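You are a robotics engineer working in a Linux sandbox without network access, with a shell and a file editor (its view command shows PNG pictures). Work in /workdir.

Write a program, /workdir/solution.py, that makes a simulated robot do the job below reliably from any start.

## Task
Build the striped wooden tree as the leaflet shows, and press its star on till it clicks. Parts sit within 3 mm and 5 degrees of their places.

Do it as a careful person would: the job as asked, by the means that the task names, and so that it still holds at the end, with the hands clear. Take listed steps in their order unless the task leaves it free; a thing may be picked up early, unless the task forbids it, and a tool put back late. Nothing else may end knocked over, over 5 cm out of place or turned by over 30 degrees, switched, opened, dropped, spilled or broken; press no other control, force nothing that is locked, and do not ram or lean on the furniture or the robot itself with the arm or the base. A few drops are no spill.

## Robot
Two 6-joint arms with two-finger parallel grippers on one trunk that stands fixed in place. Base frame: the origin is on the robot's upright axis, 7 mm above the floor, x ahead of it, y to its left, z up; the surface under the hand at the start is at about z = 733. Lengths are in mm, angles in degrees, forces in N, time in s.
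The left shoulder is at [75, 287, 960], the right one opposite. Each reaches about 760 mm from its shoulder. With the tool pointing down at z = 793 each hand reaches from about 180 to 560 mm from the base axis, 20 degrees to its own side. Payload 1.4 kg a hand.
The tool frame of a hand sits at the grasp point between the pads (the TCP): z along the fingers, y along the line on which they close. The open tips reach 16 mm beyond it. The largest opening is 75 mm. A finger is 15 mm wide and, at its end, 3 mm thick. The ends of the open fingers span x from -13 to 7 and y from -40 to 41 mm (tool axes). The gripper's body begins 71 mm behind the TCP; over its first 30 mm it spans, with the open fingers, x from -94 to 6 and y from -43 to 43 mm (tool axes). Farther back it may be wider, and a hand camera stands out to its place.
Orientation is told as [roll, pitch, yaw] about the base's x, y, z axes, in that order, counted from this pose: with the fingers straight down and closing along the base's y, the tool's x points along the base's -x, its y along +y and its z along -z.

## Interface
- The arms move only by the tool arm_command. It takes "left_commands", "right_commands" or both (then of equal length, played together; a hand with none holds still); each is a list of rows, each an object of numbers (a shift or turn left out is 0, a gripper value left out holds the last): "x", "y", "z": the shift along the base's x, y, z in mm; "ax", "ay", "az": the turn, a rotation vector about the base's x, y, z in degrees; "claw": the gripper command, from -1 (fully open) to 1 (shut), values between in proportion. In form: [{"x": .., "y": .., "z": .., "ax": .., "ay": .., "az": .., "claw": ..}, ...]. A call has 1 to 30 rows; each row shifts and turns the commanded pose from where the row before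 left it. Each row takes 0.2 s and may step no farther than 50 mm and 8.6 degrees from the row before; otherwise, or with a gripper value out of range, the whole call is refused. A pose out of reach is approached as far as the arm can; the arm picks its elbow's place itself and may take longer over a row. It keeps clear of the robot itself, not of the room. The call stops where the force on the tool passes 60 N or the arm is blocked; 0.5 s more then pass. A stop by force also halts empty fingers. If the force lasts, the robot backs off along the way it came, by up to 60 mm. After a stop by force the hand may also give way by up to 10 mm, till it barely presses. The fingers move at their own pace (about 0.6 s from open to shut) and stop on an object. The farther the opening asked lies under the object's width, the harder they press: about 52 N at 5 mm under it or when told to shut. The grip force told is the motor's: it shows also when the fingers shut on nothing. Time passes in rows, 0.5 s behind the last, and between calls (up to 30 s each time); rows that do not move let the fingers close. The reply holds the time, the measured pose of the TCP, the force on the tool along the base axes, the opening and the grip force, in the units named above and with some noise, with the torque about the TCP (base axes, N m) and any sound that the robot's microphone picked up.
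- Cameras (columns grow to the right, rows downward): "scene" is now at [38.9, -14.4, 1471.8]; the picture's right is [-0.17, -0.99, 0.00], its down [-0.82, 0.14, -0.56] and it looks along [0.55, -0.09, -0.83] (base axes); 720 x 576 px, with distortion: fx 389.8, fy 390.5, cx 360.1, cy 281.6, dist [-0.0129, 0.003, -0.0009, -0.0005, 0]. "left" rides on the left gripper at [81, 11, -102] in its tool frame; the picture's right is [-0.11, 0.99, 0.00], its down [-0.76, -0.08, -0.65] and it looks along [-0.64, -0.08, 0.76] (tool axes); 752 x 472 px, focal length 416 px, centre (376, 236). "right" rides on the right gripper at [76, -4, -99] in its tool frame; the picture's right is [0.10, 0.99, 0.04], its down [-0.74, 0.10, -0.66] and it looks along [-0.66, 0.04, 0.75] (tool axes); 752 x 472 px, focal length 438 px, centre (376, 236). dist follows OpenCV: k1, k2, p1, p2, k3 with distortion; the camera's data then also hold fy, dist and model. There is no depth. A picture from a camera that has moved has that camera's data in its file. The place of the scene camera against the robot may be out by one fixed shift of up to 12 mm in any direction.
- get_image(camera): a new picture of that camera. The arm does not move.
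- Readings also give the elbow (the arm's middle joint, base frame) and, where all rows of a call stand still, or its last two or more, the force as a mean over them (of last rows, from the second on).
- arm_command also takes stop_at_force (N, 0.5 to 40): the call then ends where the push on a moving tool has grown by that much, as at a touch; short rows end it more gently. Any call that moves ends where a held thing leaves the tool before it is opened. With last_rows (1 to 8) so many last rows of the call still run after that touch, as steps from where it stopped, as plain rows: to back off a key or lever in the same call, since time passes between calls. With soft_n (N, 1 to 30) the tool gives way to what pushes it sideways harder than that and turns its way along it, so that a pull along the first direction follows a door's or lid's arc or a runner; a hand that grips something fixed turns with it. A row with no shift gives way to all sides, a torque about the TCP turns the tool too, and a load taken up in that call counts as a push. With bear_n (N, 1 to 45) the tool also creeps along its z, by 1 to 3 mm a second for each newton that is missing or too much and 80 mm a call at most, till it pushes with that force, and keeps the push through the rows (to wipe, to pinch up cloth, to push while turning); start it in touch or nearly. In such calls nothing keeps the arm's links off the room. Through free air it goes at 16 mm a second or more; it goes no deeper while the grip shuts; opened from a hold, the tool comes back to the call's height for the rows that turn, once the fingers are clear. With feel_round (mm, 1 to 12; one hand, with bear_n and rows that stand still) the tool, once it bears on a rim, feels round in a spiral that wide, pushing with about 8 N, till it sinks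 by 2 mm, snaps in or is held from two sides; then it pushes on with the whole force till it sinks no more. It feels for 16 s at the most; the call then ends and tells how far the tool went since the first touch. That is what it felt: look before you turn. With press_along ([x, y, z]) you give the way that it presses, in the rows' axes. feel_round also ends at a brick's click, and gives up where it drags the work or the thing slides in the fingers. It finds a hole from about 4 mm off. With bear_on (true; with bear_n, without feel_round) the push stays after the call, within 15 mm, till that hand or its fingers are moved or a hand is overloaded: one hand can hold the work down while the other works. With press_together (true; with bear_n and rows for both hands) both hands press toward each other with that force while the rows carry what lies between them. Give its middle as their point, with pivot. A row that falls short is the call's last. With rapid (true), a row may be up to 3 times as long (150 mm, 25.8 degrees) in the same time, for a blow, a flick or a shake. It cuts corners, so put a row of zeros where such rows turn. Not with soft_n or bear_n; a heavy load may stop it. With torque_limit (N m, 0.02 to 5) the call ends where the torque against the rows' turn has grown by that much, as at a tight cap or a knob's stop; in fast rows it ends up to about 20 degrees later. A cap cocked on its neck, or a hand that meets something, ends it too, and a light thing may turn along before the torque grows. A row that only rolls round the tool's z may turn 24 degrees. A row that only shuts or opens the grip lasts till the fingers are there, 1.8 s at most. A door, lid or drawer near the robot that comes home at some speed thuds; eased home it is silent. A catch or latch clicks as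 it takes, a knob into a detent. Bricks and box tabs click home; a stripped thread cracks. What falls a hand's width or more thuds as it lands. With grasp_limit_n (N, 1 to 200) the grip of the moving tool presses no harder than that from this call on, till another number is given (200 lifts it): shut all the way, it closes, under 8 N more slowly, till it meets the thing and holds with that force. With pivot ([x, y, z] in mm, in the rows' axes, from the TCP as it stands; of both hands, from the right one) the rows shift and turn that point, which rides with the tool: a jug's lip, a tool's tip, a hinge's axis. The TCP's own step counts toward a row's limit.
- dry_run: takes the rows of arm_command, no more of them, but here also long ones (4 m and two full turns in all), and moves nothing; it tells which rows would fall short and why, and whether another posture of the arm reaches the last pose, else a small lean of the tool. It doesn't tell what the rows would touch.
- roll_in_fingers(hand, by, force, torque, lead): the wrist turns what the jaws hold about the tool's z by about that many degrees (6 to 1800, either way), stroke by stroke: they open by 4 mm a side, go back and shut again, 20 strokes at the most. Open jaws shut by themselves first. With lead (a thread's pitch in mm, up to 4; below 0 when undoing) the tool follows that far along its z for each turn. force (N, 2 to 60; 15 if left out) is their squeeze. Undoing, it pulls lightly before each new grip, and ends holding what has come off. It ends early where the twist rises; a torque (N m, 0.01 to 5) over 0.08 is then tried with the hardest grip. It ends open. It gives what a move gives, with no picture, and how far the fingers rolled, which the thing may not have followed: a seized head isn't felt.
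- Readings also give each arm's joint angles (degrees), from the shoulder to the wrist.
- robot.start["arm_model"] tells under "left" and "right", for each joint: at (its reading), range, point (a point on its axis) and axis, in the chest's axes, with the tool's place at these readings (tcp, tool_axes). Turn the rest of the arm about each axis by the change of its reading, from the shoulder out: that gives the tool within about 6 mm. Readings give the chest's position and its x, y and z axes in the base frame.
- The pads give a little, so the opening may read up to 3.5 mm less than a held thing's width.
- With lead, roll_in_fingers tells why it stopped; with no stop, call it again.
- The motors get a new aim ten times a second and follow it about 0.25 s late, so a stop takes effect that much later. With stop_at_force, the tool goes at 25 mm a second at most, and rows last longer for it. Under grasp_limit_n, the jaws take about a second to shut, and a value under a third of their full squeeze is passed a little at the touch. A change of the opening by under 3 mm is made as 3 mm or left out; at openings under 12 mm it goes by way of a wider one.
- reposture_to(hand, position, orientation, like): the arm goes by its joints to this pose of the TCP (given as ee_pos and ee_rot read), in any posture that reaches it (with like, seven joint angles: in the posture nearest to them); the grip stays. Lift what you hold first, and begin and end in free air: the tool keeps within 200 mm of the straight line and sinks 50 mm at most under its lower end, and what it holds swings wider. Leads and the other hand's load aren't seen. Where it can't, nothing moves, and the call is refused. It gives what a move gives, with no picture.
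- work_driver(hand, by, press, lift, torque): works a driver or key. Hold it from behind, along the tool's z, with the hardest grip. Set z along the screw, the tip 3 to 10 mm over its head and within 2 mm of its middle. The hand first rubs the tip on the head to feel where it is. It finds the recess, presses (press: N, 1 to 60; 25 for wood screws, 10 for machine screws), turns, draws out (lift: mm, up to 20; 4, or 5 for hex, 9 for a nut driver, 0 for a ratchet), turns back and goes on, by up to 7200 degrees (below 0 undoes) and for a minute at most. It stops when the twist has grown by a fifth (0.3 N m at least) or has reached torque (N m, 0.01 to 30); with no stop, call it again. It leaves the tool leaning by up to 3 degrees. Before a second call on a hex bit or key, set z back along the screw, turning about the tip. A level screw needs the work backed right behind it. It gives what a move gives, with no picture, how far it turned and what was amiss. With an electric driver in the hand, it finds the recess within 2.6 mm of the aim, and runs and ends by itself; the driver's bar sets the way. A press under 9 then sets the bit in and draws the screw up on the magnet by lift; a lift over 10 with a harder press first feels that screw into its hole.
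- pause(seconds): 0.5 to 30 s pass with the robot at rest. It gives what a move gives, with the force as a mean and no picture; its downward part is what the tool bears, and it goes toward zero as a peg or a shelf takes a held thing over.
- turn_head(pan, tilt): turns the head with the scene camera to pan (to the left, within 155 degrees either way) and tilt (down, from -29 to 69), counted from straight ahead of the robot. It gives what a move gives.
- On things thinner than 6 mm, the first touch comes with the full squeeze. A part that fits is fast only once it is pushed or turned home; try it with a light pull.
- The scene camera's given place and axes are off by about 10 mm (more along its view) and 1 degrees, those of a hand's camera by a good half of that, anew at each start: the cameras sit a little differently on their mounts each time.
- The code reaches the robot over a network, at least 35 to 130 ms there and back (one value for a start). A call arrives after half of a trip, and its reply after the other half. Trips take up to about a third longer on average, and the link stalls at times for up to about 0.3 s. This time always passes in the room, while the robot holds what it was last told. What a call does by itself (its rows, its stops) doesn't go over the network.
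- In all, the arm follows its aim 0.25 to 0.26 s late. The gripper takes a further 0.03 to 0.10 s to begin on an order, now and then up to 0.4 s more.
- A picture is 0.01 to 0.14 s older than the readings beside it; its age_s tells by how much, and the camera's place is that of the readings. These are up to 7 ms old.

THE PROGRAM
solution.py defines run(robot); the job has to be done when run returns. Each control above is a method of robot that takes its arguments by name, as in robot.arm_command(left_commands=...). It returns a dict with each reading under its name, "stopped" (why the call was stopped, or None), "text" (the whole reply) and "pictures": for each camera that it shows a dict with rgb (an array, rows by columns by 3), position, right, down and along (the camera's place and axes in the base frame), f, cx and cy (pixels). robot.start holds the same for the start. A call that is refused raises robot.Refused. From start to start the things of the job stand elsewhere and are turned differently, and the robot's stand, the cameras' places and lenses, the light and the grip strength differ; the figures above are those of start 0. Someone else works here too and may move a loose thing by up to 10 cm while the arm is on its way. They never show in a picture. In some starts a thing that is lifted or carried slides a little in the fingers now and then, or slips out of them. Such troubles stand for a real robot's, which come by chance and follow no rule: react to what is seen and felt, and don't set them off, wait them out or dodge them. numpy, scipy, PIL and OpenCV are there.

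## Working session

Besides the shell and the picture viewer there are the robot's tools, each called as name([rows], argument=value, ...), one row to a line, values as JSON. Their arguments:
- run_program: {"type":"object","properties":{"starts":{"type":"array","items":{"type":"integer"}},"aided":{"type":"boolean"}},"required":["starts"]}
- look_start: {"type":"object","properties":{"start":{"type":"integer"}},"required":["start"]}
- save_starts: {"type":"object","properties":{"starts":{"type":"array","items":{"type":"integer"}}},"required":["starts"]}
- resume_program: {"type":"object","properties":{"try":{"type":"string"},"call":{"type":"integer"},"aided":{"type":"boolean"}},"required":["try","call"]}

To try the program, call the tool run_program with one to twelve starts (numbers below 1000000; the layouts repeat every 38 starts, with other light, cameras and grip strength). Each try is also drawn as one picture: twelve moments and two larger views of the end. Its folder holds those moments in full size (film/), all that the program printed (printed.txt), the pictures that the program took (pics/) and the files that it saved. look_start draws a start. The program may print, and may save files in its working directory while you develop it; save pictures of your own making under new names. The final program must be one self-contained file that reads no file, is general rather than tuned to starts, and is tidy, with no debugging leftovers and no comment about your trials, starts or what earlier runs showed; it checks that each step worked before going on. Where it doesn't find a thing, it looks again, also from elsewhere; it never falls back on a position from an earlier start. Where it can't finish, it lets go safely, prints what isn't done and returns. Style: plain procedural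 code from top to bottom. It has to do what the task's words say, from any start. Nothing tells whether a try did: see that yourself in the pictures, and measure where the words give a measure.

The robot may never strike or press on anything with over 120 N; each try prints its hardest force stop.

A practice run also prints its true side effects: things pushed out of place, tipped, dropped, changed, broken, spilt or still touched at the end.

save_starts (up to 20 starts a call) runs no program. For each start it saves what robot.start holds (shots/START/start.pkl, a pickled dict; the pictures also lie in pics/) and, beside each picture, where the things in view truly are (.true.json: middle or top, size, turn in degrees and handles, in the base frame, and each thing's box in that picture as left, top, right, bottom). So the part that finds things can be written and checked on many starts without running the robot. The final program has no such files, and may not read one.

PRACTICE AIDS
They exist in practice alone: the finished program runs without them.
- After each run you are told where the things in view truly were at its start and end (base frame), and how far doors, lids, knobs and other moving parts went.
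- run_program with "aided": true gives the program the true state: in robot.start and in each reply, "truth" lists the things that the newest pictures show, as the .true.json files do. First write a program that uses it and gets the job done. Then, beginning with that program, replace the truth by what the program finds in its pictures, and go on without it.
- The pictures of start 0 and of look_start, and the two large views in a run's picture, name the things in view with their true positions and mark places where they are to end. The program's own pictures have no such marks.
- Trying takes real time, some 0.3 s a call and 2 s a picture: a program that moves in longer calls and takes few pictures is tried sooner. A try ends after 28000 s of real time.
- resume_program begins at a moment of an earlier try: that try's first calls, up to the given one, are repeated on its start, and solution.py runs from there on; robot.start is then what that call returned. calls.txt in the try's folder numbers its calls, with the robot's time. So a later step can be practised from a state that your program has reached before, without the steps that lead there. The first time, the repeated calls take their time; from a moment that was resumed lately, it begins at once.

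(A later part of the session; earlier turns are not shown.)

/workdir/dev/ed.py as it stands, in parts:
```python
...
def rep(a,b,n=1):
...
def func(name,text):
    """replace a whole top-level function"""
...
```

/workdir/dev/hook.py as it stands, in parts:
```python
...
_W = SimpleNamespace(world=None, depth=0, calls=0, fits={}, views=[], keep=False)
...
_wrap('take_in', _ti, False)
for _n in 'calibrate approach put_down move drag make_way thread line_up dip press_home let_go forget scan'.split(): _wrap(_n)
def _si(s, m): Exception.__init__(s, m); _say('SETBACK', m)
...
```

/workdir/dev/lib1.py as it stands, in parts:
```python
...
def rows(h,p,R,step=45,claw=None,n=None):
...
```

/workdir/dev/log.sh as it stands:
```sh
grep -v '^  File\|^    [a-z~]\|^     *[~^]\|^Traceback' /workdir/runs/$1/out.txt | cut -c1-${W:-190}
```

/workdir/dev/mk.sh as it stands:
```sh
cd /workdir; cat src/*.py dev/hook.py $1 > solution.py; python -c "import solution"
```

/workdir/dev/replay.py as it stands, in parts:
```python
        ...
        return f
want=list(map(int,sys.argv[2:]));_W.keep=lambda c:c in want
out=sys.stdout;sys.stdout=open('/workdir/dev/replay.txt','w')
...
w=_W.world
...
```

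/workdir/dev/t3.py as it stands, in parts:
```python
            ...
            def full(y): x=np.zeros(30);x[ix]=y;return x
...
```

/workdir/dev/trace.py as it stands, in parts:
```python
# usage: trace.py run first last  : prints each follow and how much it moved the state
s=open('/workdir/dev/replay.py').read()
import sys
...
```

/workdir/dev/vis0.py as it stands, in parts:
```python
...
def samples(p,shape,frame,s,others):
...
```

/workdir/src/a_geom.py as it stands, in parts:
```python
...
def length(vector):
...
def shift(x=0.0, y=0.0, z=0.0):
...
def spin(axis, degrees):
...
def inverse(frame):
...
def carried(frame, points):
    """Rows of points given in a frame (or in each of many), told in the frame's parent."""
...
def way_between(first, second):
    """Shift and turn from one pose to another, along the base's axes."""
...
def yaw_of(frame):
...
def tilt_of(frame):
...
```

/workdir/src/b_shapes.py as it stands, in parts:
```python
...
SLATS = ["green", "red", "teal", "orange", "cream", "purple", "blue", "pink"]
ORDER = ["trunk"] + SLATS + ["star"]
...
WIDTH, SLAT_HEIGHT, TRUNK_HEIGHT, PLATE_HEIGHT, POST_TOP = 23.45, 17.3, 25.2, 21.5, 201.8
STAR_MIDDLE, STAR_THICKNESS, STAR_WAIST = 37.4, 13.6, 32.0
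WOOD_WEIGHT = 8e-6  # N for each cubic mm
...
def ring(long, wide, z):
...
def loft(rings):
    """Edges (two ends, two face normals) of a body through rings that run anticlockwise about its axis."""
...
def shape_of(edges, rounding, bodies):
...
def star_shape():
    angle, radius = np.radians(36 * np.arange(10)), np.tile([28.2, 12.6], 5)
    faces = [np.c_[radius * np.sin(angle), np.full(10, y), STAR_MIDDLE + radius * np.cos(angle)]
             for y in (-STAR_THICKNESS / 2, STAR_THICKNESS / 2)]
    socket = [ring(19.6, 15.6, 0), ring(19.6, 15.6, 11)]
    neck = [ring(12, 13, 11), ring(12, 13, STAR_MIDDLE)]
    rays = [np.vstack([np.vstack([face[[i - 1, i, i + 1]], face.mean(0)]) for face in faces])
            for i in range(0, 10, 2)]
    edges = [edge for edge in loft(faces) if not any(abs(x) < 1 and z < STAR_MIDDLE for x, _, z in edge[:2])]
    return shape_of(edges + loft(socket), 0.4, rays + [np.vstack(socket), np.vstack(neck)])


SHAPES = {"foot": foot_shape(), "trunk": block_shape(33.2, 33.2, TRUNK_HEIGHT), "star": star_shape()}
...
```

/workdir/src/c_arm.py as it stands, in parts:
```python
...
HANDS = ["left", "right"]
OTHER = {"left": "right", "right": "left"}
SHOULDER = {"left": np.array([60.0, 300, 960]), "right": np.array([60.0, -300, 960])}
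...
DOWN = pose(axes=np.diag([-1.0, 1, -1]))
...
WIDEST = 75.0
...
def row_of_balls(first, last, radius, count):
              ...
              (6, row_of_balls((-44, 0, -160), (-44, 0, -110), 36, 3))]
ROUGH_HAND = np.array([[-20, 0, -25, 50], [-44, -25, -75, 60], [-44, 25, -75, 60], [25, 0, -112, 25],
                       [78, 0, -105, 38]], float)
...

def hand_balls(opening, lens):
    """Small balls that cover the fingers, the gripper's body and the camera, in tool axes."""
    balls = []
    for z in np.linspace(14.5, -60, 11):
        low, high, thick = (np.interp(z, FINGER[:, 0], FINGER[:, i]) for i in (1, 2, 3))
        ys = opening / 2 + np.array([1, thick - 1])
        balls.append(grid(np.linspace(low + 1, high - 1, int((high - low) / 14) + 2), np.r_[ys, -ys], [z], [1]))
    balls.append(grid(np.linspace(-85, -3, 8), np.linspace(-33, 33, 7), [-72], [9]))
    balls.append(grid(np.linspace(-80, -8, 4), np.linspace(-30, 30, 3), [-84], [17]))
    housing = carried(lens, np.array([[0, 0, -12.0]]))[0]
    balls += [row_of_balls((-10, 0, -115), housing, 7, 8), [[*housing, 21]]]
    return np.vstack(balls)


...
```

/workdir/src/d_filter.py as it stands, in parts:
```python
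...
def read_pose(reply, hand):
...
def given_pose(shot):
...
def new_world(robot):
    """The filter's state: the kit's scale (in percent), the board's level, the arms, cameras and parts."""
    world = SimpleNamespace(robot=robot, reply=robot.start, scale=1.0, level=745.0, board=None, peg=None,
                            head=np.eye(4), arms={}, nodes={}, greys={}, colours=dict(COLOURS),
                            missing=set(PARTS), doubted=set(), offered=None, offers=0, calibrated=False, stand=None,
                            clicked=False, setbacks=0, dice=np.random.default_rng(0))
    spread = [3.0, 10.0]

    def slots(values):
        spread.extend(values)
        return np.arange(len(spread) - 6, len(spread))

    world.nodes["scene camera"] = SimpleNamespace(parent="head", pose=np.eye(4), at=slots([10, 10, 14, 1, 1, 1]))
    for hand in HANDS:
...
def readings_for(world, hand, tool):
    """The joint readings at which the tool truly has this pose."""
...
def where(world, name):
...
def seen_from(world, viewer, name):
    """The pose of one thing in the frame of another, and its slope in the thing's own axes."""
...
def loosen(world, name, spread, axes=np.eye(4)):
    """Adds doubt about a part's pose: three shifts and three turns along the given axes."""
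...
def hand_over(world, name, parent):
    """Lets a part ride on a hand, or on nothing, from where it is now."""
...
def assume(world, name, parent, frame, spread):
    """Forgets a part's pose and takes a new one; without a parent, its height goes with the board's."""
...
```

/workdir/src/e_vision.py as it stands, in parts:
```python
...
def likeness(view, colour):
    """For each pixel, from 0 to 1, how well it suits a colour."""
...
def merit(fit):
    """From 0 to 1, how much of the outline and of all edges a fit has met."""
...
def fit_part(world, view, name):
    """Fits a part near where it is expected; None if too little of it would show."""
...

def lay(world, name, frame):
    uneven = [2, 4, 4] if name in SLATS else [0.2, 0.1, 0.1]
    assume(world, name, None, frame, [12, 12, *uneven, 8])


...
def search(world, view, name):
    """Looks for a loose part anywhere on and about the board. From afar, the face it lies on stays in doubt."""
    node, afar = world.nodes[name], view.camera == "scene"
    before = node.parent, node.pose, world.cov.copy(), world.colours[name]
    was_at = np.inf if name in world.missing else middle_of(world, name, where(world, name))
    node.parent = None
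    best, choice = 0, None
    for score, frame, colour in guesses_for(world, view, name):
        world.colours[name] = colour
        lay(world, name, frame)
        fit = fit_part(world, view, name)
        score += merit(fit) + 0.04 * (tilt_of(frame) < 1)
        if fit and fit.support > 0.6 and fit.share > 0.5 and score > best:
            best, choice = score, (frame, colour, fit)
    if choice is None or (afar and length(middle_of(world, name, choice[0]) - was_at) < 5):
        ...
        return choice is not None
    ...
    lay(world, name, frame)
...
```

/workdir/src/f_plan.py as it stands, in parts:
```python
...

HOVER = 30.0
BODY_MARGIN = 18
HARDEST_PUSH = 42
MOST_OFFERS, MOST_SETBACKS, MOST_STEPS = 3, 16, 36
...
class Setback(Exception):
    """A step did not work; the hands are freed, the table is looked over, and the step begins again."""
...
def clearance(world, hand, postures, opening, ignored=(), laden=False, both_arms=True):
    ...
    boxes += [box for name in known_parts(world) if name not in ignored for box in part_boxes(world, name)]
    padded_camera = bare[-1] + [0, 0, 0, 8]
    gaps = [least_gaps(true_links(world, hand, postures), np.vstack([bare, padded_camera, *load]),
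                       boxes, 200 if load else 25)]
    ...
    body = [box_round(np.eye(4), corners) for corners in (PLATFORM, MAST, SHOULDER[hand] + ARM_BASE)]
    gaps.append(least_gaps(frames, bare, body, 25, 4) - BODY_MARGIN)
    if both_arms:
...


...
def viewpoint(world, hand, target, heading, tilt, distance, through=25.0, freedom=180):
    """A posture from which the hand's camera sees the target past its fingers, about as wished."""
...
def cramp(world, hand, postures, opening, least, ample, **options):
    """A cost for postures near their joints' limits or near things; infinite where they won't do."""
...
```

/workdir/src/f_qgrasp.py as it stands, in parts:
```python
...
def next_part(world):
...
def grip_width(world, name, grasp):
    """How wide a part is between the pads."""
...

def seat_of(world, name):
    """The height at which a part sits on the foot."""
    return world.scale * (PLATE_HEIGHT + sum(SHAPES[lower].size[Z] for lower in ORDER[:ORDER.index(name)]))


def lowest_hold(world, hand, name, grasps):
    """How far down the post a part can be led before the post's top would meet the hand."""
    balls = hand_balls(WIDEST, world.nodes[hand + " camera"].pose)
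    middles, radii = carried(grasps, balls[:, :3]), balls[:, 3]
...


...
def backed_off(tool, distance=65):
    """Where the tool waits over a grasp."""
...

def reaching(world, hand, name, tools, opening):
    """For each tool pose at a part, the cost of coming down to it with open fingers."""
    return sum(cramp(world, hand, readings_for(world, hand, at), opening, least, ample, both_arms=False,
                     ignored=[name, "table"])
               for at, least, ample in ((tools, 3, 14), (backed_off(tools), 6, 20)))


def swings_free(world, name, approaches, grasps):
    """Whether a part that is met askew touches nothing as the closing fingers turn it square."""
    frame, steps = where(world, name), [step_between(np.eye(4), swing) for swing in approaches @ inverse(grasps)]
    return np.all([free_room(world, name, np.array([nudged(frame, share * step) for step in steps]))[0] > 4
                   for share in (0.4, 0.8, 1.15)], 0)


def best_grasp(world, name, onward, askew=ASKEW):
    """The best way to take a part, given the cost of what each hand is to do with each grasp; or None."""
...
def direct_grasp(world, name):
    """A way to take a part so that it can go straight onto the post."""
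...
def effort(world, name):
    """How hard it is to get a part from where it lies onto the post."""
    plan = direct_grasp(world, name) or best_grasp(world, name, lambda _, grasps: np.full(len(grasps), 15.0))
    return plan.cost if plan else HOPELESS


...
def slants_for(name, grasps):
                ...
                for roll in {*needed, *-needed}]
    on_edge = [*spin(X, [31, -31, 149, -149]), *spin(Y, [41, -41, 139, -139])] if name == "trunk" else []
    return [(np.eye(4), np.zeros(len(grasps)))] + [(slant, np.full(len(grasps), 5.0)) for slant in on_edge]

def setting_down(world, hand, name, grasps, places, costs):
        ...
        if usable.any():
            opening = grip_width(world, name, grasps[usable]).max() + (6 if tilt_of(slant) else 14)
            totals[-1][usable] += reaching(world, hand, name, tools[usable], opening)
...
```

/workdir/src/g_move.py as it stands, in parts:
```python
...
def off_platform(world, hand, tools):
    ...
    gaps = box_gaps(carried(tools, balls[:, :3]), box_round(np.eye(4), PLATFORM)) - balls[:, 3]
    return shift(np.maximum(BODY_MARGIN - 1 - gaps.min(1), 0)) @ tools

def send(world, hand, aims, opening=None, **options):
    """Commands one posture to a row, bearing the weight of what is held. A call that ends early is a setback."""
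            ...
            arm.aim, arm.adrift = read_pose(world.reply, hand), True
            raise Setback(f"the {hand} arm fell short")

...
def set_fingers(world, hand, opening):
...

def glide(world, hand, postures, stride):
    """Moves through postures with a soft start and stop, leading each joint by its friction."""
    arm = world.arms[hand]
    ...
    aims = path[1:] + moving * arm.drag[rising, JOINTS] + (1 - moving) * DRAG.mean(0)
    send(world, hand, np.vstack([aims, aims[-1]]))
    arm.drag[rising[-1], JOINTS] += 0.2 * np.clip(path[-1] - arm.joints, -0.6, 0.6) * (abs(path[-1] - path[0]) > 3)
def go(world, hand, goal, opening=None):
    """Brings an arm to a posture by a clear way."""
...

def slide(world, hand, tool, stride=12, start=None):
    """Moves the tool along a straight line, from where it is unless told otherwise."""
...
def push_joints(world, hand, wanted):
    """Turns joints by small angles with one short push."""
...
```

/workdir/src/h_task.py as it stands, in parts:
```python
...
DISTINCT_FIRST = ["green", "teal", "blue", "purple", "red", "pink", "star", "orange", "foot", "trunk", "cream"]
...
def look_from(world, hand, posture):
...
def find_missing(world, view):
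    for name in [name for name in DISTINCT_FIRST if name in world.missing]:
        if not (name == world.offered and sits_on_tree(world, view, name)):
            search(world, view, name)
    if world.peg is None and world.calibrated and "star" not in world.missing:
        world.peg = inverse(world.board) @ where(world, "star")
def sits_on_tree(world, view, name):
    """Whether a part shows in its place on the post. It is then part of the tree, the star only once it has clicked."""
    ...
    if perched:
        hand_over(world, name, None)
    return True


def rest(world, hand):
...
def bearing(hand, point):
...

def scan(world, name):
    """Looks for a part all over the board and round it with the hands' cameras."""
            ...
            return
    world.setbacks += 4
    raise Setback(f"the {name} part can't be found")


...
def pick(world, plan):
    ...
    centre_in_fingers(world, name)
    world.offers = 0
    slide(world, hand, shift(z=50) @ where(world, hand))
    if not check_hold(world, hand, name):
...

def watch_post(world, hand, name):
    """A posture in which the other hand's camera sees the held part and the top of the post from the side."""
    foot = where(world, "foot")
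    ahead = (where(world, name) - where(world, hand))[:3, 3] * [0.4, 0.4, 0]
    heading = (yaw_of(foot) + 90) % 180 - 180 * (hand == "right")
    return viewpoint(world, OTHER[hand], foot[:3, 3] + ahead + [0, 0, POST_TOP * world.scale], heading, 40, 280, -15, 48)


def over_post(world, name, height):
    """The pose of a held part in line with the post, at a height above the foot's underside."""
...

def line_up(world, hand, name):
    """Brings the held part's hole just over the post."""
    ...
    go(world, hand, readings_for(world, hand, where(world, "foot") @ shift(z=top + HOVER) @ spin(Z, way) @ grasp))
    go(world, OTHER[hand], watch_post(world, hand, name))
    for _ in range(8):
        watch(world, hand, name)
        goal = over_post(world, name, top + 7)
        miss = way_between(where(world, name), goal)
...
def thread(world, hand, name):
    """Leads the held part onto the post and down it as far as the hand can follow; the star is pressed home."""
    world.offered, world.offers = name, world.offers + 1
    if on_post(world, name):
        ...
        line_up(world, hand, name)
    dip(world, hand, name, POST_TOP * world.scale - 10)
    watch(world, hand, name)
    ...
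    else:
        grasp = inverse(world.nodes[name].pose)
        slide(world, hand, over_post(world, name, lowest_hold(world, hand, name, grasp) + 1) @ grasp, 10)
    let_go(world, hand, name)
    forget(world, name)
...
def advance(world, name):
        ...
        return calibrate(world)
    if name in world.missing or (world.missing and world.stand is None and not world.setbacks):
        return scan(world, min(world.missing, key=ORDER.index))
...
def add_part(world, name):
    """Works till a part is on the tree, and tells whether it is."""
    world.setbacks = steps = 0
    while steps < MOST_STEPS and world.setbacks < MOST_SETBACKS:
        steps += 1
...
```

View /workdir/dev/a.png

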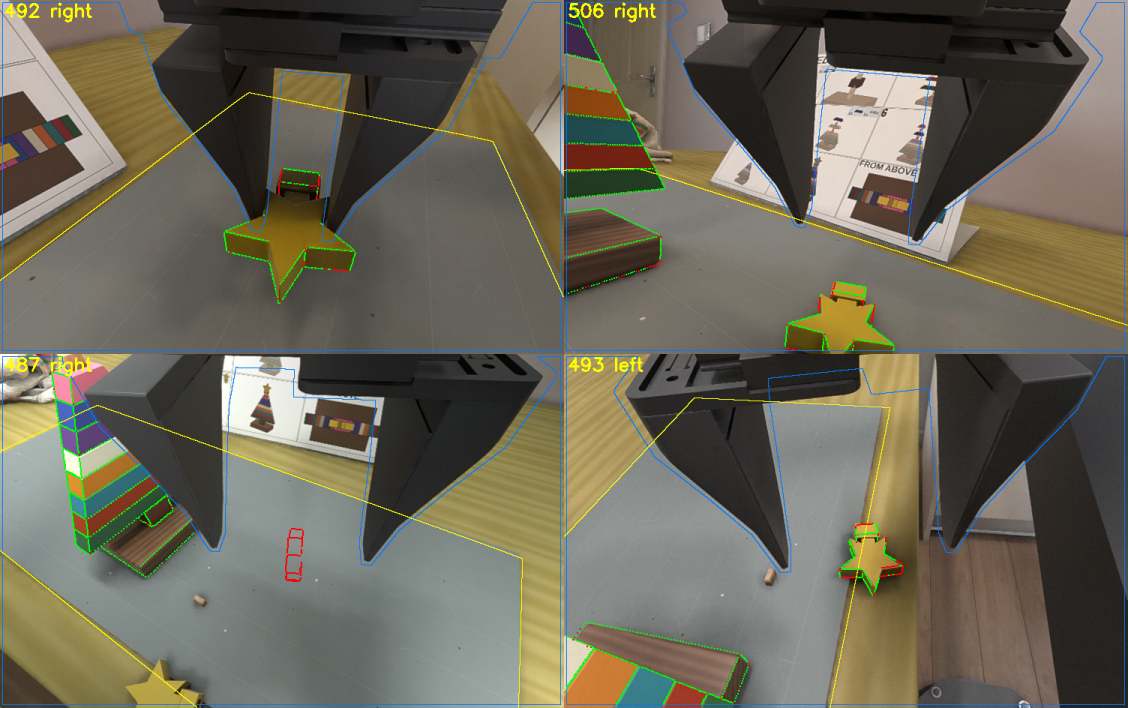

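```bash
cd /workdir && W=200 sh dev/log.sh 026_start201 | awk '($1>=512 && $1<=522) || ($1>=236 && $1<=254)' | grep -v forget | cut -c1-4,11-; python dev/replay.py 026_start201 241 242 517 518; cp dev/a.png dev/b.png; S=1 python dev/raw.py 026_start195 506; python - <<'EOF'
import cv2,numpy as np
a,b=cv2.imread('/workdir/dev/a.png'),cv2.imread('/workdir/dev/b.png')
b=cv2.resize(b,None,fx=.7,fy=.7,interpolation=cv2.INTER_AREA)
c=cv2.resize(a[362:472,335:420],None,fx=4,fy=4,interpolation=cv2.INTER_CUBIC)
cv2.imwrite('/workdir/dev/a.png',np.hstack([b,np.pad(c,((0,b.shape[0]-c.shape[0]),(0,0),(0,0)))]))
EOF
```

```text
 236  look right 5 teal:1.00/0 inhand [-51.    0.   20.3] post [ -0.2   0.1 -12.2  -3.4  -0.   -0. ]
 237  look left 8 teal:1.00/5 !purple:0.42/21 inhand [-51.3   0.   20.7] post [  0.1  -0.1 -13.2  -3.4   0.5   0. ]
 238  slid [ 18.9   2.8  86.4   0.2 -14.5  -0.1] F [-13.0, -2.0, 31.8]
 238  let_go right teal
 239   fingers 44 43.4 0.0
 241  look left 0 !green:0.14/12 !purple:0.17/31 !red:0.15/13 !pink:0.29/0 !star:0.05/0 !orange:0.04/18 !foot:0.11/5 !trunk:0.03/12 
 242  look right 0 !teal:0.07/12 !green:0.17/0 !blue:0.28/12 !purple:0.06/20 !red:0.18/12 !star:0.27/24 !orange:0.13/16 !foot:0.46/53 !cream:0.07/0 
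 242  SETBACK the teal part does not show in its place
 248 look scene 0 !teal:0.51/24 !green:0.15/3 !blue:0.18/1 !purple:0.25/2 !red:0.31/6 !pink:0.22/0 !star:0.40/1 !orange:0.19/1 !foot:0.22/21 !cream:0.25/1 
 248 search scene foot True (array([399.1, -36. , 748.8]), 162, 0)
 248 search scene orange True (array([303.4,  51.3, 749.3]), 86, 9)
 248 search scene cream True (array([553.9,  33.5, 748.8]), 116, 2)
 248 search scene purple True (array([ 467.7, -235.6,  748.8]), 54, 1)
 248 search scene blue True (array([319.3, 186.3, 749. ]), 97, 1)
 248 search scene pink True (array([ 390.5, -413.4,  748.9]), 44, 1)
 248 search scene star True (array([ 303. , -237.1,  748.8]), 73, 0)
 249 look scene 9 !green:0.40/0 
 249 move foot
 250 look scene 9 !green:0.38/0 
 250 approach left orange
 253  look left 4 !star:0.09/1 
 253  search left orange True (array([300.3,  53.8, 748.9]), 88, 1)
 253  SETBACK the orange part lies elsewhere than was thought
 512   >>> [('heard', 'snap')]
 514  let_go left star
 515   fingers 51 51.0 0.0
 517  look right 2 !green:0.08/2 !teal:0.04/1 !blue:0.46/13 !red:0.24/2 !pink:0.36/27 !orange:0.08/6 !trunk:0.04/1 !cream:0.32/6 
 518  look left 2 !star:0.17/2 !green:0.35/0 !blue:0.07/2 !purple:0.08/5 !red:0.69/4 !pink:0.09/7 !orange:0.64/4 !trunk:0.50/6 !cream:0.10/2 
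 518  SETBACK the star part does not show in its place
 522 look scene 2 !star:0.48/86 !green:0.15/0 !teal:0.12/0 !blue:0.22/0 !purple:0.20/0 !red:0.15/0 !pink:0.36/0 !orange:0.11/0 !cream:0.40/0 
 522 search scene star True (array([534.8,  -8.3, 750.4]), 16, 0)
 522 make_way star
 522  move star
 522   approach right star
```

View /workdir/dev/a.png

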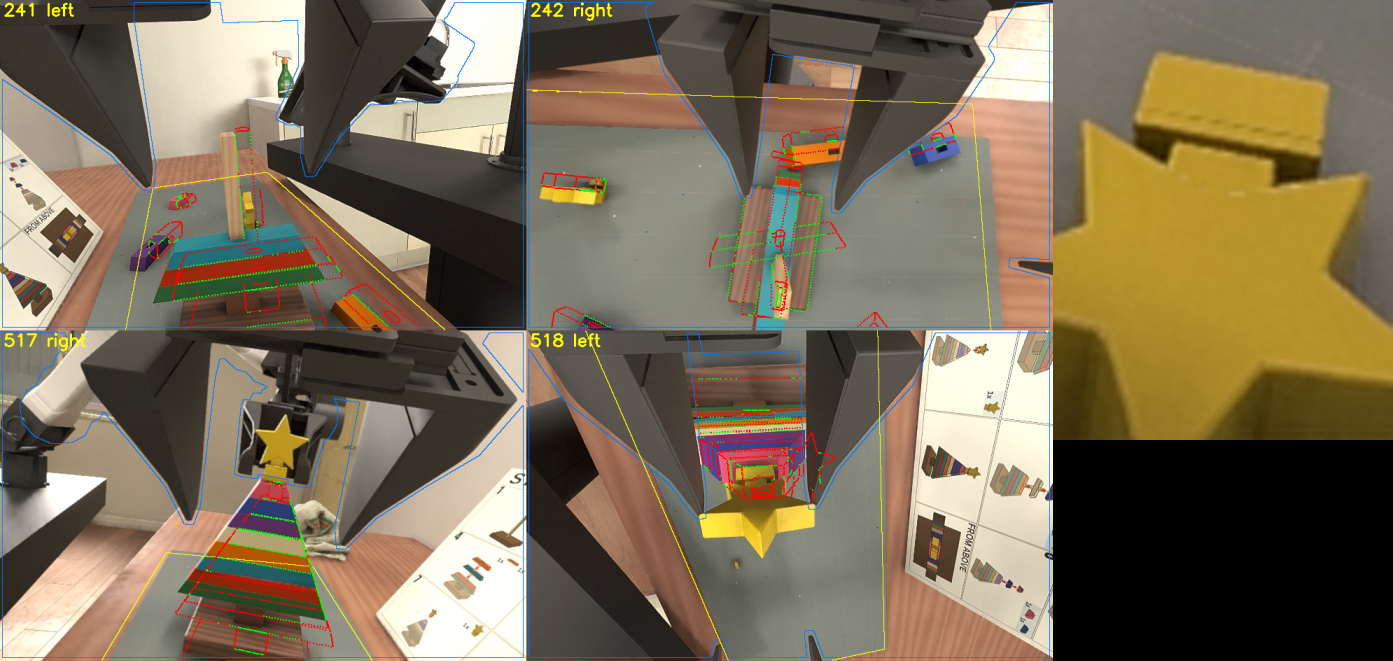

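```bash
cd /workdir && cat > dev/t14.py <<'EOF'
# slides down the post: residuals
import glob,sys,re,numpy as np
R=[]
for f in sorted(glob.glob('/workdir/runs/%s/out.txt'%sys.argv[1])):
    L=open(f).read().splitlines()
    for i,l in enumerate(L):
        if ' slid ' in l and 'post [' in L[i-1] and 'let_go' in L[i+1]:
            v=[list(map(float,x.replace(',',' ').split())) for x in re.findall(r'\[([^\]]*)\]',L[i-1]+l)]
            R.append((f[14:-8],l.split()[0],L[i+1].split()[-1],v))
z=np.array([r[3][2][2] for r in R]);F=np.array([r[3][3][2] for r in R])
print(len(R),'z',np.percentile(z,[5,50,90,95]),'F',np.percentile(F,[5,50,90,95]))
T=np.array([r[3][1][3:] for r in R]);print('tilt before',np.percentile(abs(T),[50,75,90],axis=0).T.round(1).tolist())
for r in R:
    if r[3][2][2]>8: print(*r[:3],r[3][0],r[3][1][3:],r[3][2],r[3][3])
EOF
python dev/t14.py '02[126]_*'
cat > dev/t15.py <<'EOF'
s=open('/workdir/dev/replay.py').read()
import sys
s=s.replace("want=list(","""_f0=follow; KEEP=[]
def follow(w,v,n):
    r=_f0(w,v,n); f=_W.fits.get(n)
    if n=='star' and f and v.camera!='scene' and merit(f)>.5 and length(f.frame[:3,3])<290 and f.share>.5:
        c=copy.copy(w); c.robot=None; c.reply=None; v2=copy.copy(v); v2.likeness={w.colours[n]:likeness(v,w.colours[n])}; v2.tones=None
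        KEEP.append((copy.deepcopy(c),v2))
    return r
want=list(""")
exec(s)
pickle.dump(KEEP[-14:],open('/tmp/star_%s.pkl'%sys.argv[1],'wb')); print(len(KEEP))
EOF
(python dev/t15.py 026_start203 516; python dev/t15.py 026_start201 511) & (python dev/t15.py 026_start195 576; python dev/t15.py 022_start14); wait
```

```text
140 z [-0.6   1.8   4.11  5.2 ] F [0.09 1.3  4.31 5.4 ]
tilt before [[1.8, 2.2, 2.5], [1.4, 1.8, 2.1], [0.2, 0.3, 0.4]]
026_start197 101 trunk [-0.5, -6.7, 22.6] [0.6, 2.6, -0.3] [1.6, -44.7, 115.8, -23.6, 0.4, -3.5] [-8.6, 3.7, 31.4]
026_start199 338 orange [-3.1, -0.2, 21.6] [1.9, 1.4, 0.2] [3.0, -0.9, 69.8, 2.4, -8.3, -0.8] [-12.5, -1.1, 25.9]
026_start201 191 red [-31.0, 0.0, 21.5] [-2.2, 0.8, -0.1] [18.3, 1.7, 99.1, -0.5, -14.9, 0.2] [-17.1, -1.0, 37.0]
026_start201 238 teal [-51.3, 0.0, 20.7] [-3.4, 0.5, 0.0] [18.9, 2.8, 86.4, 0.2, -14.5, -0.1] [-13.0, -2.0, 31.8]
38
27
15
26
```

```bash
cd /workdir && cat > dev/t16.py <<'EOF'
exec(open('/workdir/dev/load.py').read())
K=[x for f in glob.glob('/tmp/star_*.pkl') for x in pickle.load(open(f,'rb'))]
def mk(p):
    Ro,Ri,M,T,sw,sd,sh,nw,nd=p
    angle, radius = np.radians(36 * np.arange(10)), np.tile([Ro,Ri], 5)
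    faces = [np.c_[radius * np.sin(angle), np.full(10, y), M + radius * np.cos(angle)] for y in (-T / 2, T / 2)]
    socket = [ring(sw, sd, 0), ring(sw, sd, sh)]; neck = [ring(nw, nd, sh), ring(nw, nd, M)]
    rays = [np.vstack([np.vstack([face[[i - 1, i, i + 1]], face.mean(0)]) for face in faces]) for i in range(0, 10, 2)]
    edges = [edge for edge in loft(faces) if not any(abs(x) < 1 and z < M for x, _, z in edge[:2])]
    return shape_of(edges + loft(socket), 0.4, rays + [np.vstack(socket), np.vstack(neck)])
def sc(p):
    SHAPES['star']=mk(p); F=[fit_part(w,v,'star') for w,v in K]
    return np.mean([merit(f)-(f.surprise/600 if f else 0) for f in F])
p=np.array([28.2,12.6,37.4,13.6,19.6,15.6,11,12,13]); b=sc(p); print(len(K),b)
for st in (.8,.5,.3,.15):
    for i in (4,5,6,1,3,2,0):
        for s in (st,-st):
            while True:
                q=p.copy(); q[i]+=s
                if i==2: q[6]+=s
                c=sc(q)
                if c>b: p,b=q,c
                else: break
    print(p,b,flush=True)
EOF
time python dev/t16.py
```

```text
56 0.7479576210403794
[27.4 12.6 37.4 12.8 21.2 14.8 15.  12.  13. ] 0.8600809193859832
[27.9 12.6 37.4 12.8 20.7 14.8 15.  12.  13. ] 0.8844508398184272
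[27.9 12.9 37.7 12.8 20.7 15.1 15.3 12.  13. ] 0.8914142077933125
[27.9  12.9  37.7  12.8  20.85 15.25 15.15 12.   13.  ] 0.8937413433765367
real	1m22.174s
user	1m19.807s
sys	0m0.668s
```

```bash
cd /workdir && python - <<'EOF'
s=open('/workdir/dev/t16.py').read(); exec(s[:s.index('p=np.array')])
SHAPES['star']=mk([27.9,12.9,37.7,12.8,20.85,15.25,15.15,12,13]); ims=[]
for f,i in (('203',-1),('201',-1),('195',3),('14',-1),('14',-2)):
    w,v=pickle.load(open(glob.glob('/tmp/star_*start%s.pkl'%f)[0],'rb'))[i]; ft=fit_part(w,v,'star')
    P=ft.samples.pixels; c=(P.min(0)+P.max(0))/2; r=np.ptp(P,axis=0).max()/2+10; z=140/r
    im=cv2.warpAffine(v.shot['rgb'][...,::-1].copy(),np.c_[-z*np.eye(2),140+z*c],(280,280),flags=cv2.INTER_CUBIC); im2=im.copy()
    for u,m in zip(P,ft.met): cv2.circle(im2,tuple(map(int,(140-z*(u-c)).round())),1,(0,255,0) if m>.5 else (0,0,255),-1)
    ims.append(np.vstack([im,im2]))
cv2.imwrite('dev/a.png',np.hstack(ims))
EOF
```

```text
(no output)
```

View /workdir/dev/a.png

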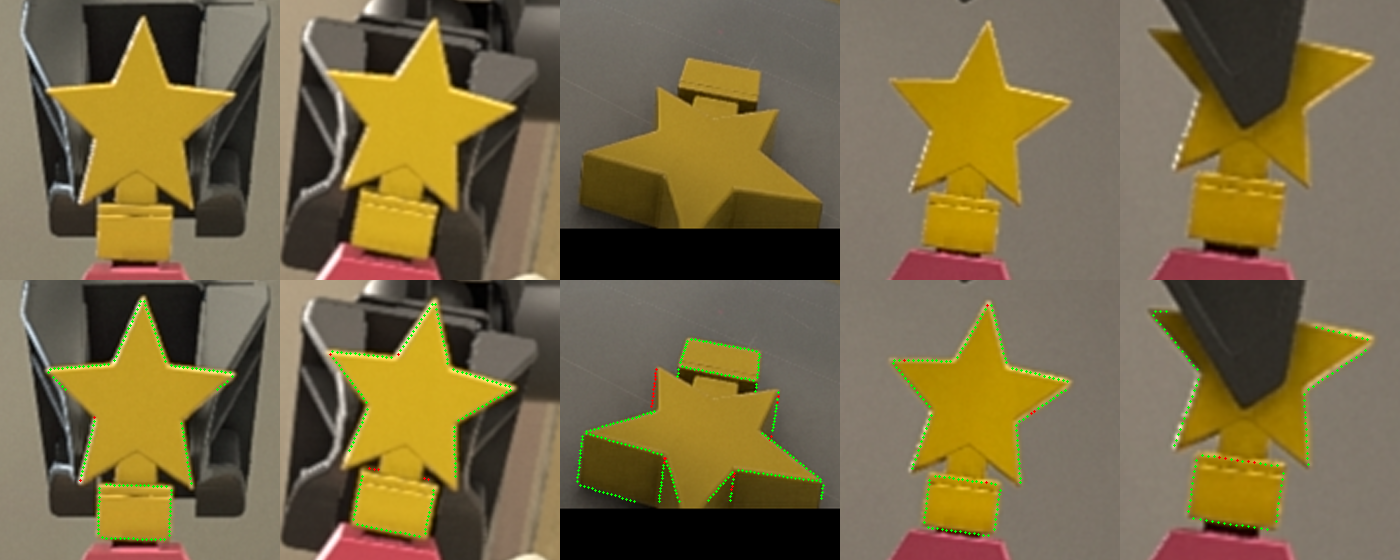

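```bash
cd /workdir && python - <<'EOF'
import glob,re
for f in sorted(glob.glob('/workdir/runs/0*/out.txt')):
    L=open(f).read().splitlines(); t0=0; ph=''; n=0
    for i,l in enumerate(L):
        if ' fingers 0 ' in l: t0=float(l.split()[1]); n+=1
        if re.search(r'line_up|dip|put_down|press_home|approach|let_go',l): ph=' '.join(l.split()[2:])
        if 'SETBACK' in l and ('left the tool' in l or 'slipped' in l):
            nx=[x for x in L[i:i+14] if 'search' in x]
            print(f[14:-8],l.split()[0],'grasp',n,'dt',float(l.split()[1])-t0,ph,re.findall(r'row \d+',l),re.sub(r'\s+',' ',nx[0][11:]) if nx else '')
EOF
```

```text
022_start3 105 grasp 3 dt 9.0 line_up left green ['row 30'] search scene cream True (array([513.5, 300. , 736. ]), 3, 9)
022_start4 202 grasp 6 dt 2.0 approach right teal ['row 8'] search scene teal True (array([ 607. , -296.3, 734.4]), 52, 2)
022_start4 234 grasp 8 dt 2.0 approach right teal ['row 8'] search scene teal True (array([ 606.5, -291.5, 734.5]), 52, 2)
022_start4 274 grasp 12 dt 2.0 approach right teal ['row 12'] search scene teal True (array([ 443.8, -160.7, 734.3]), 20, 1)
022_start4 290 grasp 14 dt 3.0 approach right teal ['row 11'] search scene teal True (array([ 442.7, -171.9, 734.2]), 22, 1)
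024_start19 131 grasp 6 dt 11.0 put_down left star ['row 3'] search scene star True (array([395.3, 40.3, 733.7]), -105, 90)
025_start13 85 grasp 3 dt 8.0 approach right purple ['row 9'] 
025_start5 87 grasp 3 dt 5.0 put_down right pink ['row 7'] search scene pink True (array([338.5, 31.9, 760.5]), -41, 92)
026_start199 212 grasp 6 dt 2.0 approach left red ['row 8'] search scene red True (array([425.9, 252.9, 742.5]), 126, 2)
026_start199 361 grasp 10 dt 5.0 line_up left cream ['row 8'] search scene cream True (array([507.2, 279.1, 743.1]), 118, 2)
026_start199 383 grasp 11 dt 7.0 line_up left cream ['row 7'] 
026_start199 433 grasp 13 dt 9.0 line_up left blue ['row 20'] search scene blue True (array([374.2, 266.9, 743.1]), 3, 1)
```

```bash
cd /workdir && cat > dev/x_cam.py <<'EOF'
def _run(robot):
    import re
    w = new_world(robot); s = ''
    for h in HANDS:
        y = 300 if h == 'left' else -300
        a = w.arms[h].aim; rows = []
        for T in [shift(420, y, 1000) @ spin(Y, -39) @ DOWN, shift(400, y, 800) @ spin(Y, -39) @ DOWN] + [shift(x, y, 800) @ spin(Y, -39) @ DOWN for x in range(336, 310, -1)]:
            rows.append(dict(zip(("x", "y", "z", "ax", "ay", "az"), way_between(a, T).tolist()))); a = T
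        t = robot.dry_run(**{h + '_commands': rows})['text']
        s += '%s %s | ' % (w.arms[h].bracket[:3, 3], re.findall(r'row (\d+):[^;]*; short by (\S+)', t)[:1] or t[:60])
    print(s)
EOF
sh dev/mk.sh dev/x_cam.py; python - <<'EOF'
exec(open('/workdir/dev/load.py').read())
for st in range(30):
    s=pickle.load(open(f'/workdir/shots/{st}/start.pkl','rb')); x=[(inverse(read_pose(s,h))@given_pose(s['pictures'][h]))[0,3] for h in HANDS]
    if abs(x[0]-x[1])>7: print(st,x)
EOF
```

```text
5 [np.float64(78.27609785781797), np.float64(87.65001754225167)]
6 [np.float64(85.38971772125547), np.float64(74.61469407583499)]
10 [np.float64(85.52738088190367), np.float64(76.3963652518874)]
13 [np.float64(76.52109646652295), np.float64(83.78854008624262)]
14 [np.float64(75.14198156363045), np.float64(83.22039230476426)]
16 [np.float64(75.97757248109335), np.float64(83.14349811641088)]
19 [np.float64(79.44135305146895), np.float64(87.27981332730141)]
21 [np.float64(74.45500495620473), np.float64(83.47228626080701)]
22 [np.float64(86.33593615159359), np.float64(77.36551731588551)]
```

run_program(starts=[6])

```text
start 6: the program ran to its end; ended at 0 s after 2 calls; force stops 0; side effects: none; picture: runs/027_start6/film.png
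truly, at the start (base frame, mm): tree foot middle [435.0, -3.0, 856.0], turned 140.0 degrees; tree trunk middle [332.0, -17.0, 766.0], turned 36.0 degrees; green tree slat middle [444.0, 246.0, 762.0], turned 91.0 degrees; red tree slat middle [308.0, -353.0, 762.0], turned 78.0 degrees; teal tree slat middle [459.0, -180.0, 762.0], turned -46.0 degrees; orange tree slat middle [332.0, 198.0, 762.0], turned 168.0 degrees; cream tree slat middle [551.0, 247.0, 762.0], turned -117.0 degrees; purple tree slat middle [323.0, -103.0, 762.0], turned -115.0 degrees; blue tree slat middle [303.0, 279.0, 762.0], turned -142.0 degrees; pink tree slat middle [195.0, -133.0, 762.0], turned -105.0 degrees; tree star middle [263.0, -76.0, 786.0], turned 76.0 degrees; tree parts board middle [368.0, 1.0, 754.0], turned -104.0 degrees; tree leaflet middle [654.0, -92.0, 880.0], turned -102.0 degrees
truly, at the end (base frame, mm): tree foot middle [435.0, -3.0, 856.0], turned 140.0 degrees; tree trunk middle [332.0, -17.0, 766.0], turned 36.0 degrees; green tree slat middle [444.0, 246.0, 762.0], turned 91.0 degrees; red tree slat middle [308.0, -353.0, 762.0], turned 78.0 degrees; teal tree slat middle [459.0, -180.0, 762.0], turned -46.0 degrees; orange tree slat middle [332.0, 198.0, 762.0], turned 168.0 degrees; cream tree slat middle [551.0, 247.0, 762.0], turned -117.0 degrees; purple tree slat middle [323.0, -103.0, 762.0], turned -115.0 degrees; blue tree slat middle [303.0, 279.0, 762.0], turned -142.0 degrees; pink tree slat middle [195.0, -133.0, 762.0], turned -105.0 degrees; tree star middle [263.0, -76.0, 786.0], turned 76.0 degrees; tree parts board middle [368.0, 1.0, 754.0], turned -104.0 degrees; tree leaflet middle [654.0, -92.0, 880.0], turned -102.0 degrees
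[  85.4   11.9 -104.9] [('22', '4.0')] | [ 74.6 -10.3 -99.1] [('21', '3.0')] |
```

```bash
cd /workdir && cat > /tmp/e.py <<'EOF'
exec(open('/workdir/dev/ed.py').read())
# fixed camera body
rep('def hand_balls(opening, lens):','def hand_balls(opening):')
rep('''    housing = carried(lens, np.array([[0, 0, -12.0]]))[0]
    balls += [row_of_balls((-10, 0, -115), housing, 7, 8), [[*housing, 21]]]
    return np.vstack(balls)''','''    return np.vstack(balls + [row_of_balls((-10, 0, -115), (88, 0, -111), 8, 8), CAMERA_BALLS])''')
rep('''ROUGH_HAND = ''','''CAMERA_BALLS = row_of_balls((87, -7, -110), (87, 7, -110), 20, 2)
ROUGH_HAND = ''')
rep(', world.nodes[hand + " camera"].pose)',')',3)
rep('''    padded_camera = bare[-1] + [0, 0, 0, 8]
''','')
rep('np.vstack([bare, padded_camera, *load])','np.vstack([bare, CAMERA_BALLS + [0, 0, 0, 8], *load])')
rep('BODY_MARGIN - 1 - gaps','world.body_margin - 1 - gaps')
rep('25, 4) - BODY_MARGIN)','25, 4) - world.body_margin)')
rep('clicked=False, setbacks=0,','clicked=False, setbacks=0, body_margin=BODY_MARGIN,')
rep('''            raise Setback(f"the {hand} arm fell short")''','''            world.body_margin += 3
            raise Setback(f"the {hand} arm fell short")''')
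rep('    world.setbacks = steps = 0\n','    world.setbacks, world.body_margin, steps = 0, BODY_MARGIN, 0\n')
func('reaching','''
def reaching(world, hand, name, tools, opening):
    """For each tool pose at a part, the cost of coming down to it with open fingers; only their tips may graze."""
    balls = hand_balls(opening)
    heights = carried(tools, balls[:, :3])[..., Z] - balls[:, 3] - world.level
    costs = np.where(heights[:, balls[:, Z] < -20].min(1) > 6, 0, np.inf)
    for distance, least, ample, share in ((0, 3, 14, 1), (32, 3, 14, 0.1), (65, 6, 20, 1)):
        usable = np.isfinite(costs)
        postures = readings_for(world, hand, backed_off(tools[usable], distance))
        costs[usable] += share * cramp(world, hand, postures, opening, least, ample, both_arms=False,
                                       ignored=[name, "table"])
    return costs
''')
# the star
rep('STAR_MIDDLE, STAR_THICKNESS, STAR_WAIST = 37.4, 13.6, 32.0','STAR_MIDDLE, STAR_THICKNESS, STAR_WAIST, STAR_GAP = 37.7, 12.9, 31.0, 2.5')
rep('np.tile([28.2, 12.6], 5)','np.tile([27.9, 12.9], 5)')
rep('[ring(19.6, 15.6, 0), ring(19.6, 15.6, 11)]','[ring(20.8, 15.2, 0), ring(20.8, 15.2, 15.1)]')
rep('[ring(12, 13, 11), ring(12, 13, STAR_MIDDLE)]','[ring(12, 12, 15.1), ring(12, 12, STAR_MIDDLE)]')
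rep('''    return world.scale * (PLATE_HEIGHT + sum(SHAPES[lower].size[Z] for lower in ORDER[:ORDER.index(name)]))''',
'''    stack = sum(SHAPES[lower].size[Z] for lower in ORDER[:ORDER.index(name)])
    return world.scale * (PLATE_HEIGHT + stack + STAR_GAP * (name == "star"))''')
rep('''def seat_of(''','''def clear_opening(world, name, grasps, gap):
    """The opening at which the fingers can leave a part; held by its waist, the star's arms are in their way."""
    by_the_waist = name == "star" and (abs(grasps[..., X, Y]) > 0.7).any()
    return WIDEST if by_the_waist else grip_width(world, name, grasps).max() + gap


def seat_of(''')
rep('opening = grip_width(world, name, grasps[usable]).max() + (6 if tilt_of(slant) else 14)','opening = clear_opening(world, name, grasps[usable], 6 if tilt_of(slant) else 14)')
rep('''    hand_over(world, name, None)
    set_fingers(world, hand, world.arms[hand].opening + gap)
''','''    opening = clear_opening(world, name, inverse(world.nodes[name].pose), gap)
    hand_over(world, name, None)
    set_fingers(world, hand, max(opening, world.arms[hand].opening + gap))
''')
rep('''    on_edge = [*spin(X, [31, -31, 149, -149]), *spin(Y, [41, -41, 139, -139])] if name == "trunk" else []
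''','''    on_edge = {"trunk": [*spin(X, [31, -31, 149, -149]), *spin(Y, [41, -41, 139, -139])],
               "star": spin(X, [6, -6]), "foot": []}[name]
''')
rep('''    plan = direct_grasp(world, name) or best_grasp(world, name, lambda _, grasps: np.full(len(grasps), 15.0))
''','''    plan = direct_grasp(world, name) or best_grasp(world, name, lambda _, grasps: np.where(grasps[:, Z, Z] < -0.55, 15, 40))
''')
# propped parts
func('lay','''
def lay(world, name, frame, propped=False):
    """Takes a part to rest on the board, or to be perhaps propped up on something."""
    uneven = [9, 10, 10] if propped else [2, 4, 4] if name in SLATS else [0.2, 0.1, 0.1]
    assume(world, name, None, frame, [12, 12, *uneven, 8])
''')
rep('''    node.parent = None
    best, choice = 0, None
''','''    node.parent, propped = None, world.calibrated and not afar and name != "foot"
    best, choice = 0, None
''')
rep('''        lay(world, name, frame)
        fit =''','''        lay(world, name, frame, propped)
        fit =''')
rep('''    lay(world, name, frame)
    loosen(''','''    lay(world, name, frame, propped)
    loosen(''')
# a part lost over the post
rep('''    for name in [name for name in DISTINCT_FIRST if name in world.missing]:
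        if not (name == world.offered and sits_on_tree(world, view, name)):
            search(world, view, name)
''','''    for name in DISTINCT_FIRST:
        if name in world.missing and name != world.offered:
            search(world, view, name)
''')
rep('''def scan(world, name):''','''def side_view(world, hand, target):
    """A posture in which a hand's camera sees a point at the tree from that hand's side."""
    heading = (yaw_of(where(world, "foot")) + 90) % 180 - 180 * (hand == "left")
    return viewpoint(world, hand, target, heading, 40, 280, -15, 48)


def inspect_tree(world, name):
    """Sees from either side whether a part that was last known over the post has come to sit on it."""
    for hand in HANDS:
        with contextlib.suppress(Setback):
            rest(world, OTHER[hand])
            target = where(world, "foot")[:3, 3] + [0, 0, seat_of(world, name) / 2 + 100]
            if sits_on_tree(world, look_from(world, hand, side_view(world, hand, target)), name):
                break
    world.offered = None


def scan(world, name):''')
rep('''    world.setbacks += 4
''','''    world.setbacks += 4
    world.offered = name if name == next_part(world) else None
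''')
func('watch_post','''
def watch_post(world, hand, name):
    """Brings the other hand's camera to where it sees the held part and the top of the post."""
    world.offered = name
    ahead = (where(world, name) - where(world, hand))[:3, 3] * [0.4, 0.4, 0]
    target = where(world, "foot")[:3, 3] + ahead + [0, 0, POST_TOP * world.scale]
    go(world, OTHER[hand], side_view(world, OTHER[hand], target))
''')
rep('go(world, OTHER[hand], watch_post(world, hand, name))','watch_post(world, hand, name)',2)
rep('''    if name in world.missing or (world.missing''','''    if name in world.missing and name == world.offered:
        return inspect_tree(world, name)
    if name in world.missing or (world.missing''')
rep('    world.offers = 0\n','    world.offered, world.offers = None, 0\n')
# level on the post, and no forcing
rep('HOVER = 30.0','HOVER, POISE, DIP = 30.0, 7.0, 10.0')
rep('HARDEST_PUSH = 42','BINDING_PUSH, HARDEST_PUSH = 10, 42')
rep('''def line_up(''','''def shoulder_turn(world, hand, drop):
    """The turn of the shoulder alone that lowers a held part; at the post's height it goes straight down."""
    return np.eye(6)[1] * np.degrees(drop / (length(where(world, "foot")[:2, 3] - SHOULDER[hand][:2]) - 20))


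def poised(world, hand, name):
    """The pose of a held part just over the post, leaning so that the dip makes it level."""
    goal = over_post(world, name, POST_TOP * world.scale + POISE)
    outward = spin(Z, bearing(hand, goal[:3, 3]) - yaw_of(goal))
    return goal @ outward @ spin(Y, -shoulder_turn(world, hand, POISE + DIP)[1]) @ inverse(outward)


def line_up(''')
rep('goal = over_post(world, name, top + 7)','goal = poised(world, hand, name)')
func('dip','''
def dip(world, hand, name):
    """Lowers the held part onto the top of the post."""
    for _ in range(6):
        drop = seen_from(world, "foot", name)[0][Z, 3] - POST_TOP * world.scale + DIP
        if drop < 2:
            break
        push_joints(world, hand, shoulder_turn(world, hand, min(drop, 12)))


def lead_down(world, hand, name):
    """Leads the held part down the post as far as the hand can follow, or till it binds; let go, it slides on."""
    grasp = inverse(world.nodes[name].pose)
    with contextlib.suppress(Setback):
        slide(world, hand, over_post(world, name, lowest_hold(world, hand, name, grasp) + 1) @ grasp, 10,
              stop_at_force=BINDING_PUSH)
''')
rep('dip(world, hand, name, POST_TOP * world.scale - 10)','dip(world, hand, name)')
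rep('''        grasp = inverse(world.nodes[name].pose)
        slide(world, hand, over_post(world, name, lowest_hold(world, hand, name, grasp) + 1) @ grasp, 10)
    let_go''','''        lead_down(world, hand, name)
    let_go''')
rep('''    """Leads the held part onto the post and down it as far as the hand can follow; the star is pressed home."""
    world.offered, world.offers = name, world.offers + 1''','''    """Puts the held part onto the post and leads it down, or presses it home if it is the star."""
    world.offers += 1''')
rep('def glide(world, hand, postures, stride):','def glide(world, hand, postures, stride, **options):')
rep('send(world, hand, np.vstack([aims, aims[-1]]))','send(world, hand, np.vstack([aims, aims[-1]]), **options)')
rep('stride=12, start=None):','stride=12, start=None, **options):')
rep('    glide(world, hand, postures, stride)\n','    glide(world, hand, postures, stride, **options)\n')
EOF
python /tmp/e.py; sed -i "s/let_go forget scan'/let_go forget scan lead_down inspect_tree'/" dev/hook.py
(python dev/t12.py star 30 | sed 's/ X / /g; s/[0-9]s |/|/g') & python dev/t12.py trunk 20 | sed 's/.*Counter/Counter/'; wait; python dev/t7.py 1 2 6 12 20 21 22 32 34 | cut -c1-220
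```

```text
[387.  -3.] 18 none None | [355. -64.] -61 move6 ('6', 't41') | [371. -39.] -79 move6 ('6', 't41') | [ 438. -157.] 81 move90 ('55', 't20') | [ 308. -183.] -138 direct ('2', 't35') | [443. -80.] -86 direct ('2', 't41') | [359. -48.] -127 move90 ('14', 't10') | [ 384. -160.] 121 move90 ('29', 't30') | [ 413. -116.] -28 move6 ('6', 't41') | [ 284. -120.] -157 move90 ('13', 't10') | [402. -74.] 69 move90 ('54', 't20') | [ 395. -105.] -86 move6 ('6', 't41') | [396. -76.] 81 move90 ('27', 't20') | [ 421. -102.] -134 move6 ('6', 't41') | [464. -69.] 31 move6 ('7', 't41') | [ 396. -113.] -19 move6 ('6', 't41') | [352. -54.] -67 move6 ('6', 't41') | [339. -72.] 99 move90 ('13', 't10') | [363. -50.] -74 none None | [347.  12.] -135 direct ('1', 't25') | [344.  65.] 123 move90 ('13', 't10') | [ 369. -121.] 22 move6 ('6', 't41') | [ 439. -115.] 99 move90 ('29', 't10') | [405. -90.] -113 direct ('2', 't41') | [338. -44.] -124 direct ('2', 't41') | [392. -86.] -132 move6 ('8', 't41') | [ 316. -155.] -18 direct ('2', 't41') | [ 263. -166.] -86 move90 ('57', 't10') | Counter({'move6': 10, 'move90': 10, 'direct': 6, 'none': 2})
Counter({'move41': 7, 'move149': 7, 'direct': 2, 'move139': 2, 'move31': 1, 'move0': 1})Traceback (most recent call last):
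  File "/workdir/dev/t7.py", line 15, in <module>
    w.peg=where(w,'star')[:3,3] if 'star' in known_parts(w) else None;now=effort_after(w,'foot',where(w,'foot'))
                                                                          ~~~~~~~~~~~~^^^^^^^^^^^^^^^^^^^^^^^^^^
  File "/workdir/src/f_qgrasp.py", line 191, in effort_after
    total += effort(future, part) if part in loose_parts(future) else 0
             ~~~~~~^^^^^^^^^^^^^^
  File "/workdir/src/f_qgrasp.py", line 141, in effort
    plan = direct_grasp(world, name) or best_grasp(world, name, lambda _, grasps: np.where(grasps[:, Z, Z] < -0.55, 15, 40))
                                        ~~~~~~~~~~^^^^^^^^^^^^^^^^^^^^^^^^^^^^^^^^^^^^^^^^^^^^^^^^^^^^^^^^^^^^^^^^^^^^^^^^^^
  File "/workdir/src/f_qgrasp.py", line 125, in best_grasp
    costs[~swings_free(world, name, approaches, grasps[usable])] = np.inf
           ~~~~~~~~~~~^^^^^^^^^^^^^^^^^^^^^^^^^^^^^^^^^^^^^^^^^
  File "/workdir/src/f_qgrasp.py", line 107, in swings_free
    return np.all([free_room(world, name, np.array([nudged(frame, share * step) for step in steps]))[0] > 4
                   ~~~~~~~~~^^^^^^^^^^^^^^^^^^^^^^^^^^^^^^^^^^^^^^^^^^^^^^^^^^^^^^^^^^^^^^^^^^^^^^^^
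  File "/workdir/src/f_qgrasp.py", line 155, in free_room
    boxes.append(box_round(world.board @ world.peg, grid((-24, 24), (-24, 24), (0, 10))))
                           ~~~~~~~~~~~~^~~~~~~~~~~
ValueError: matmul: Input operand 1 has a mismatch in its core dimension 0, with gufunc signature (n?,k),(k,m?)->(n?,m?) (size 3 is different from 4)
```

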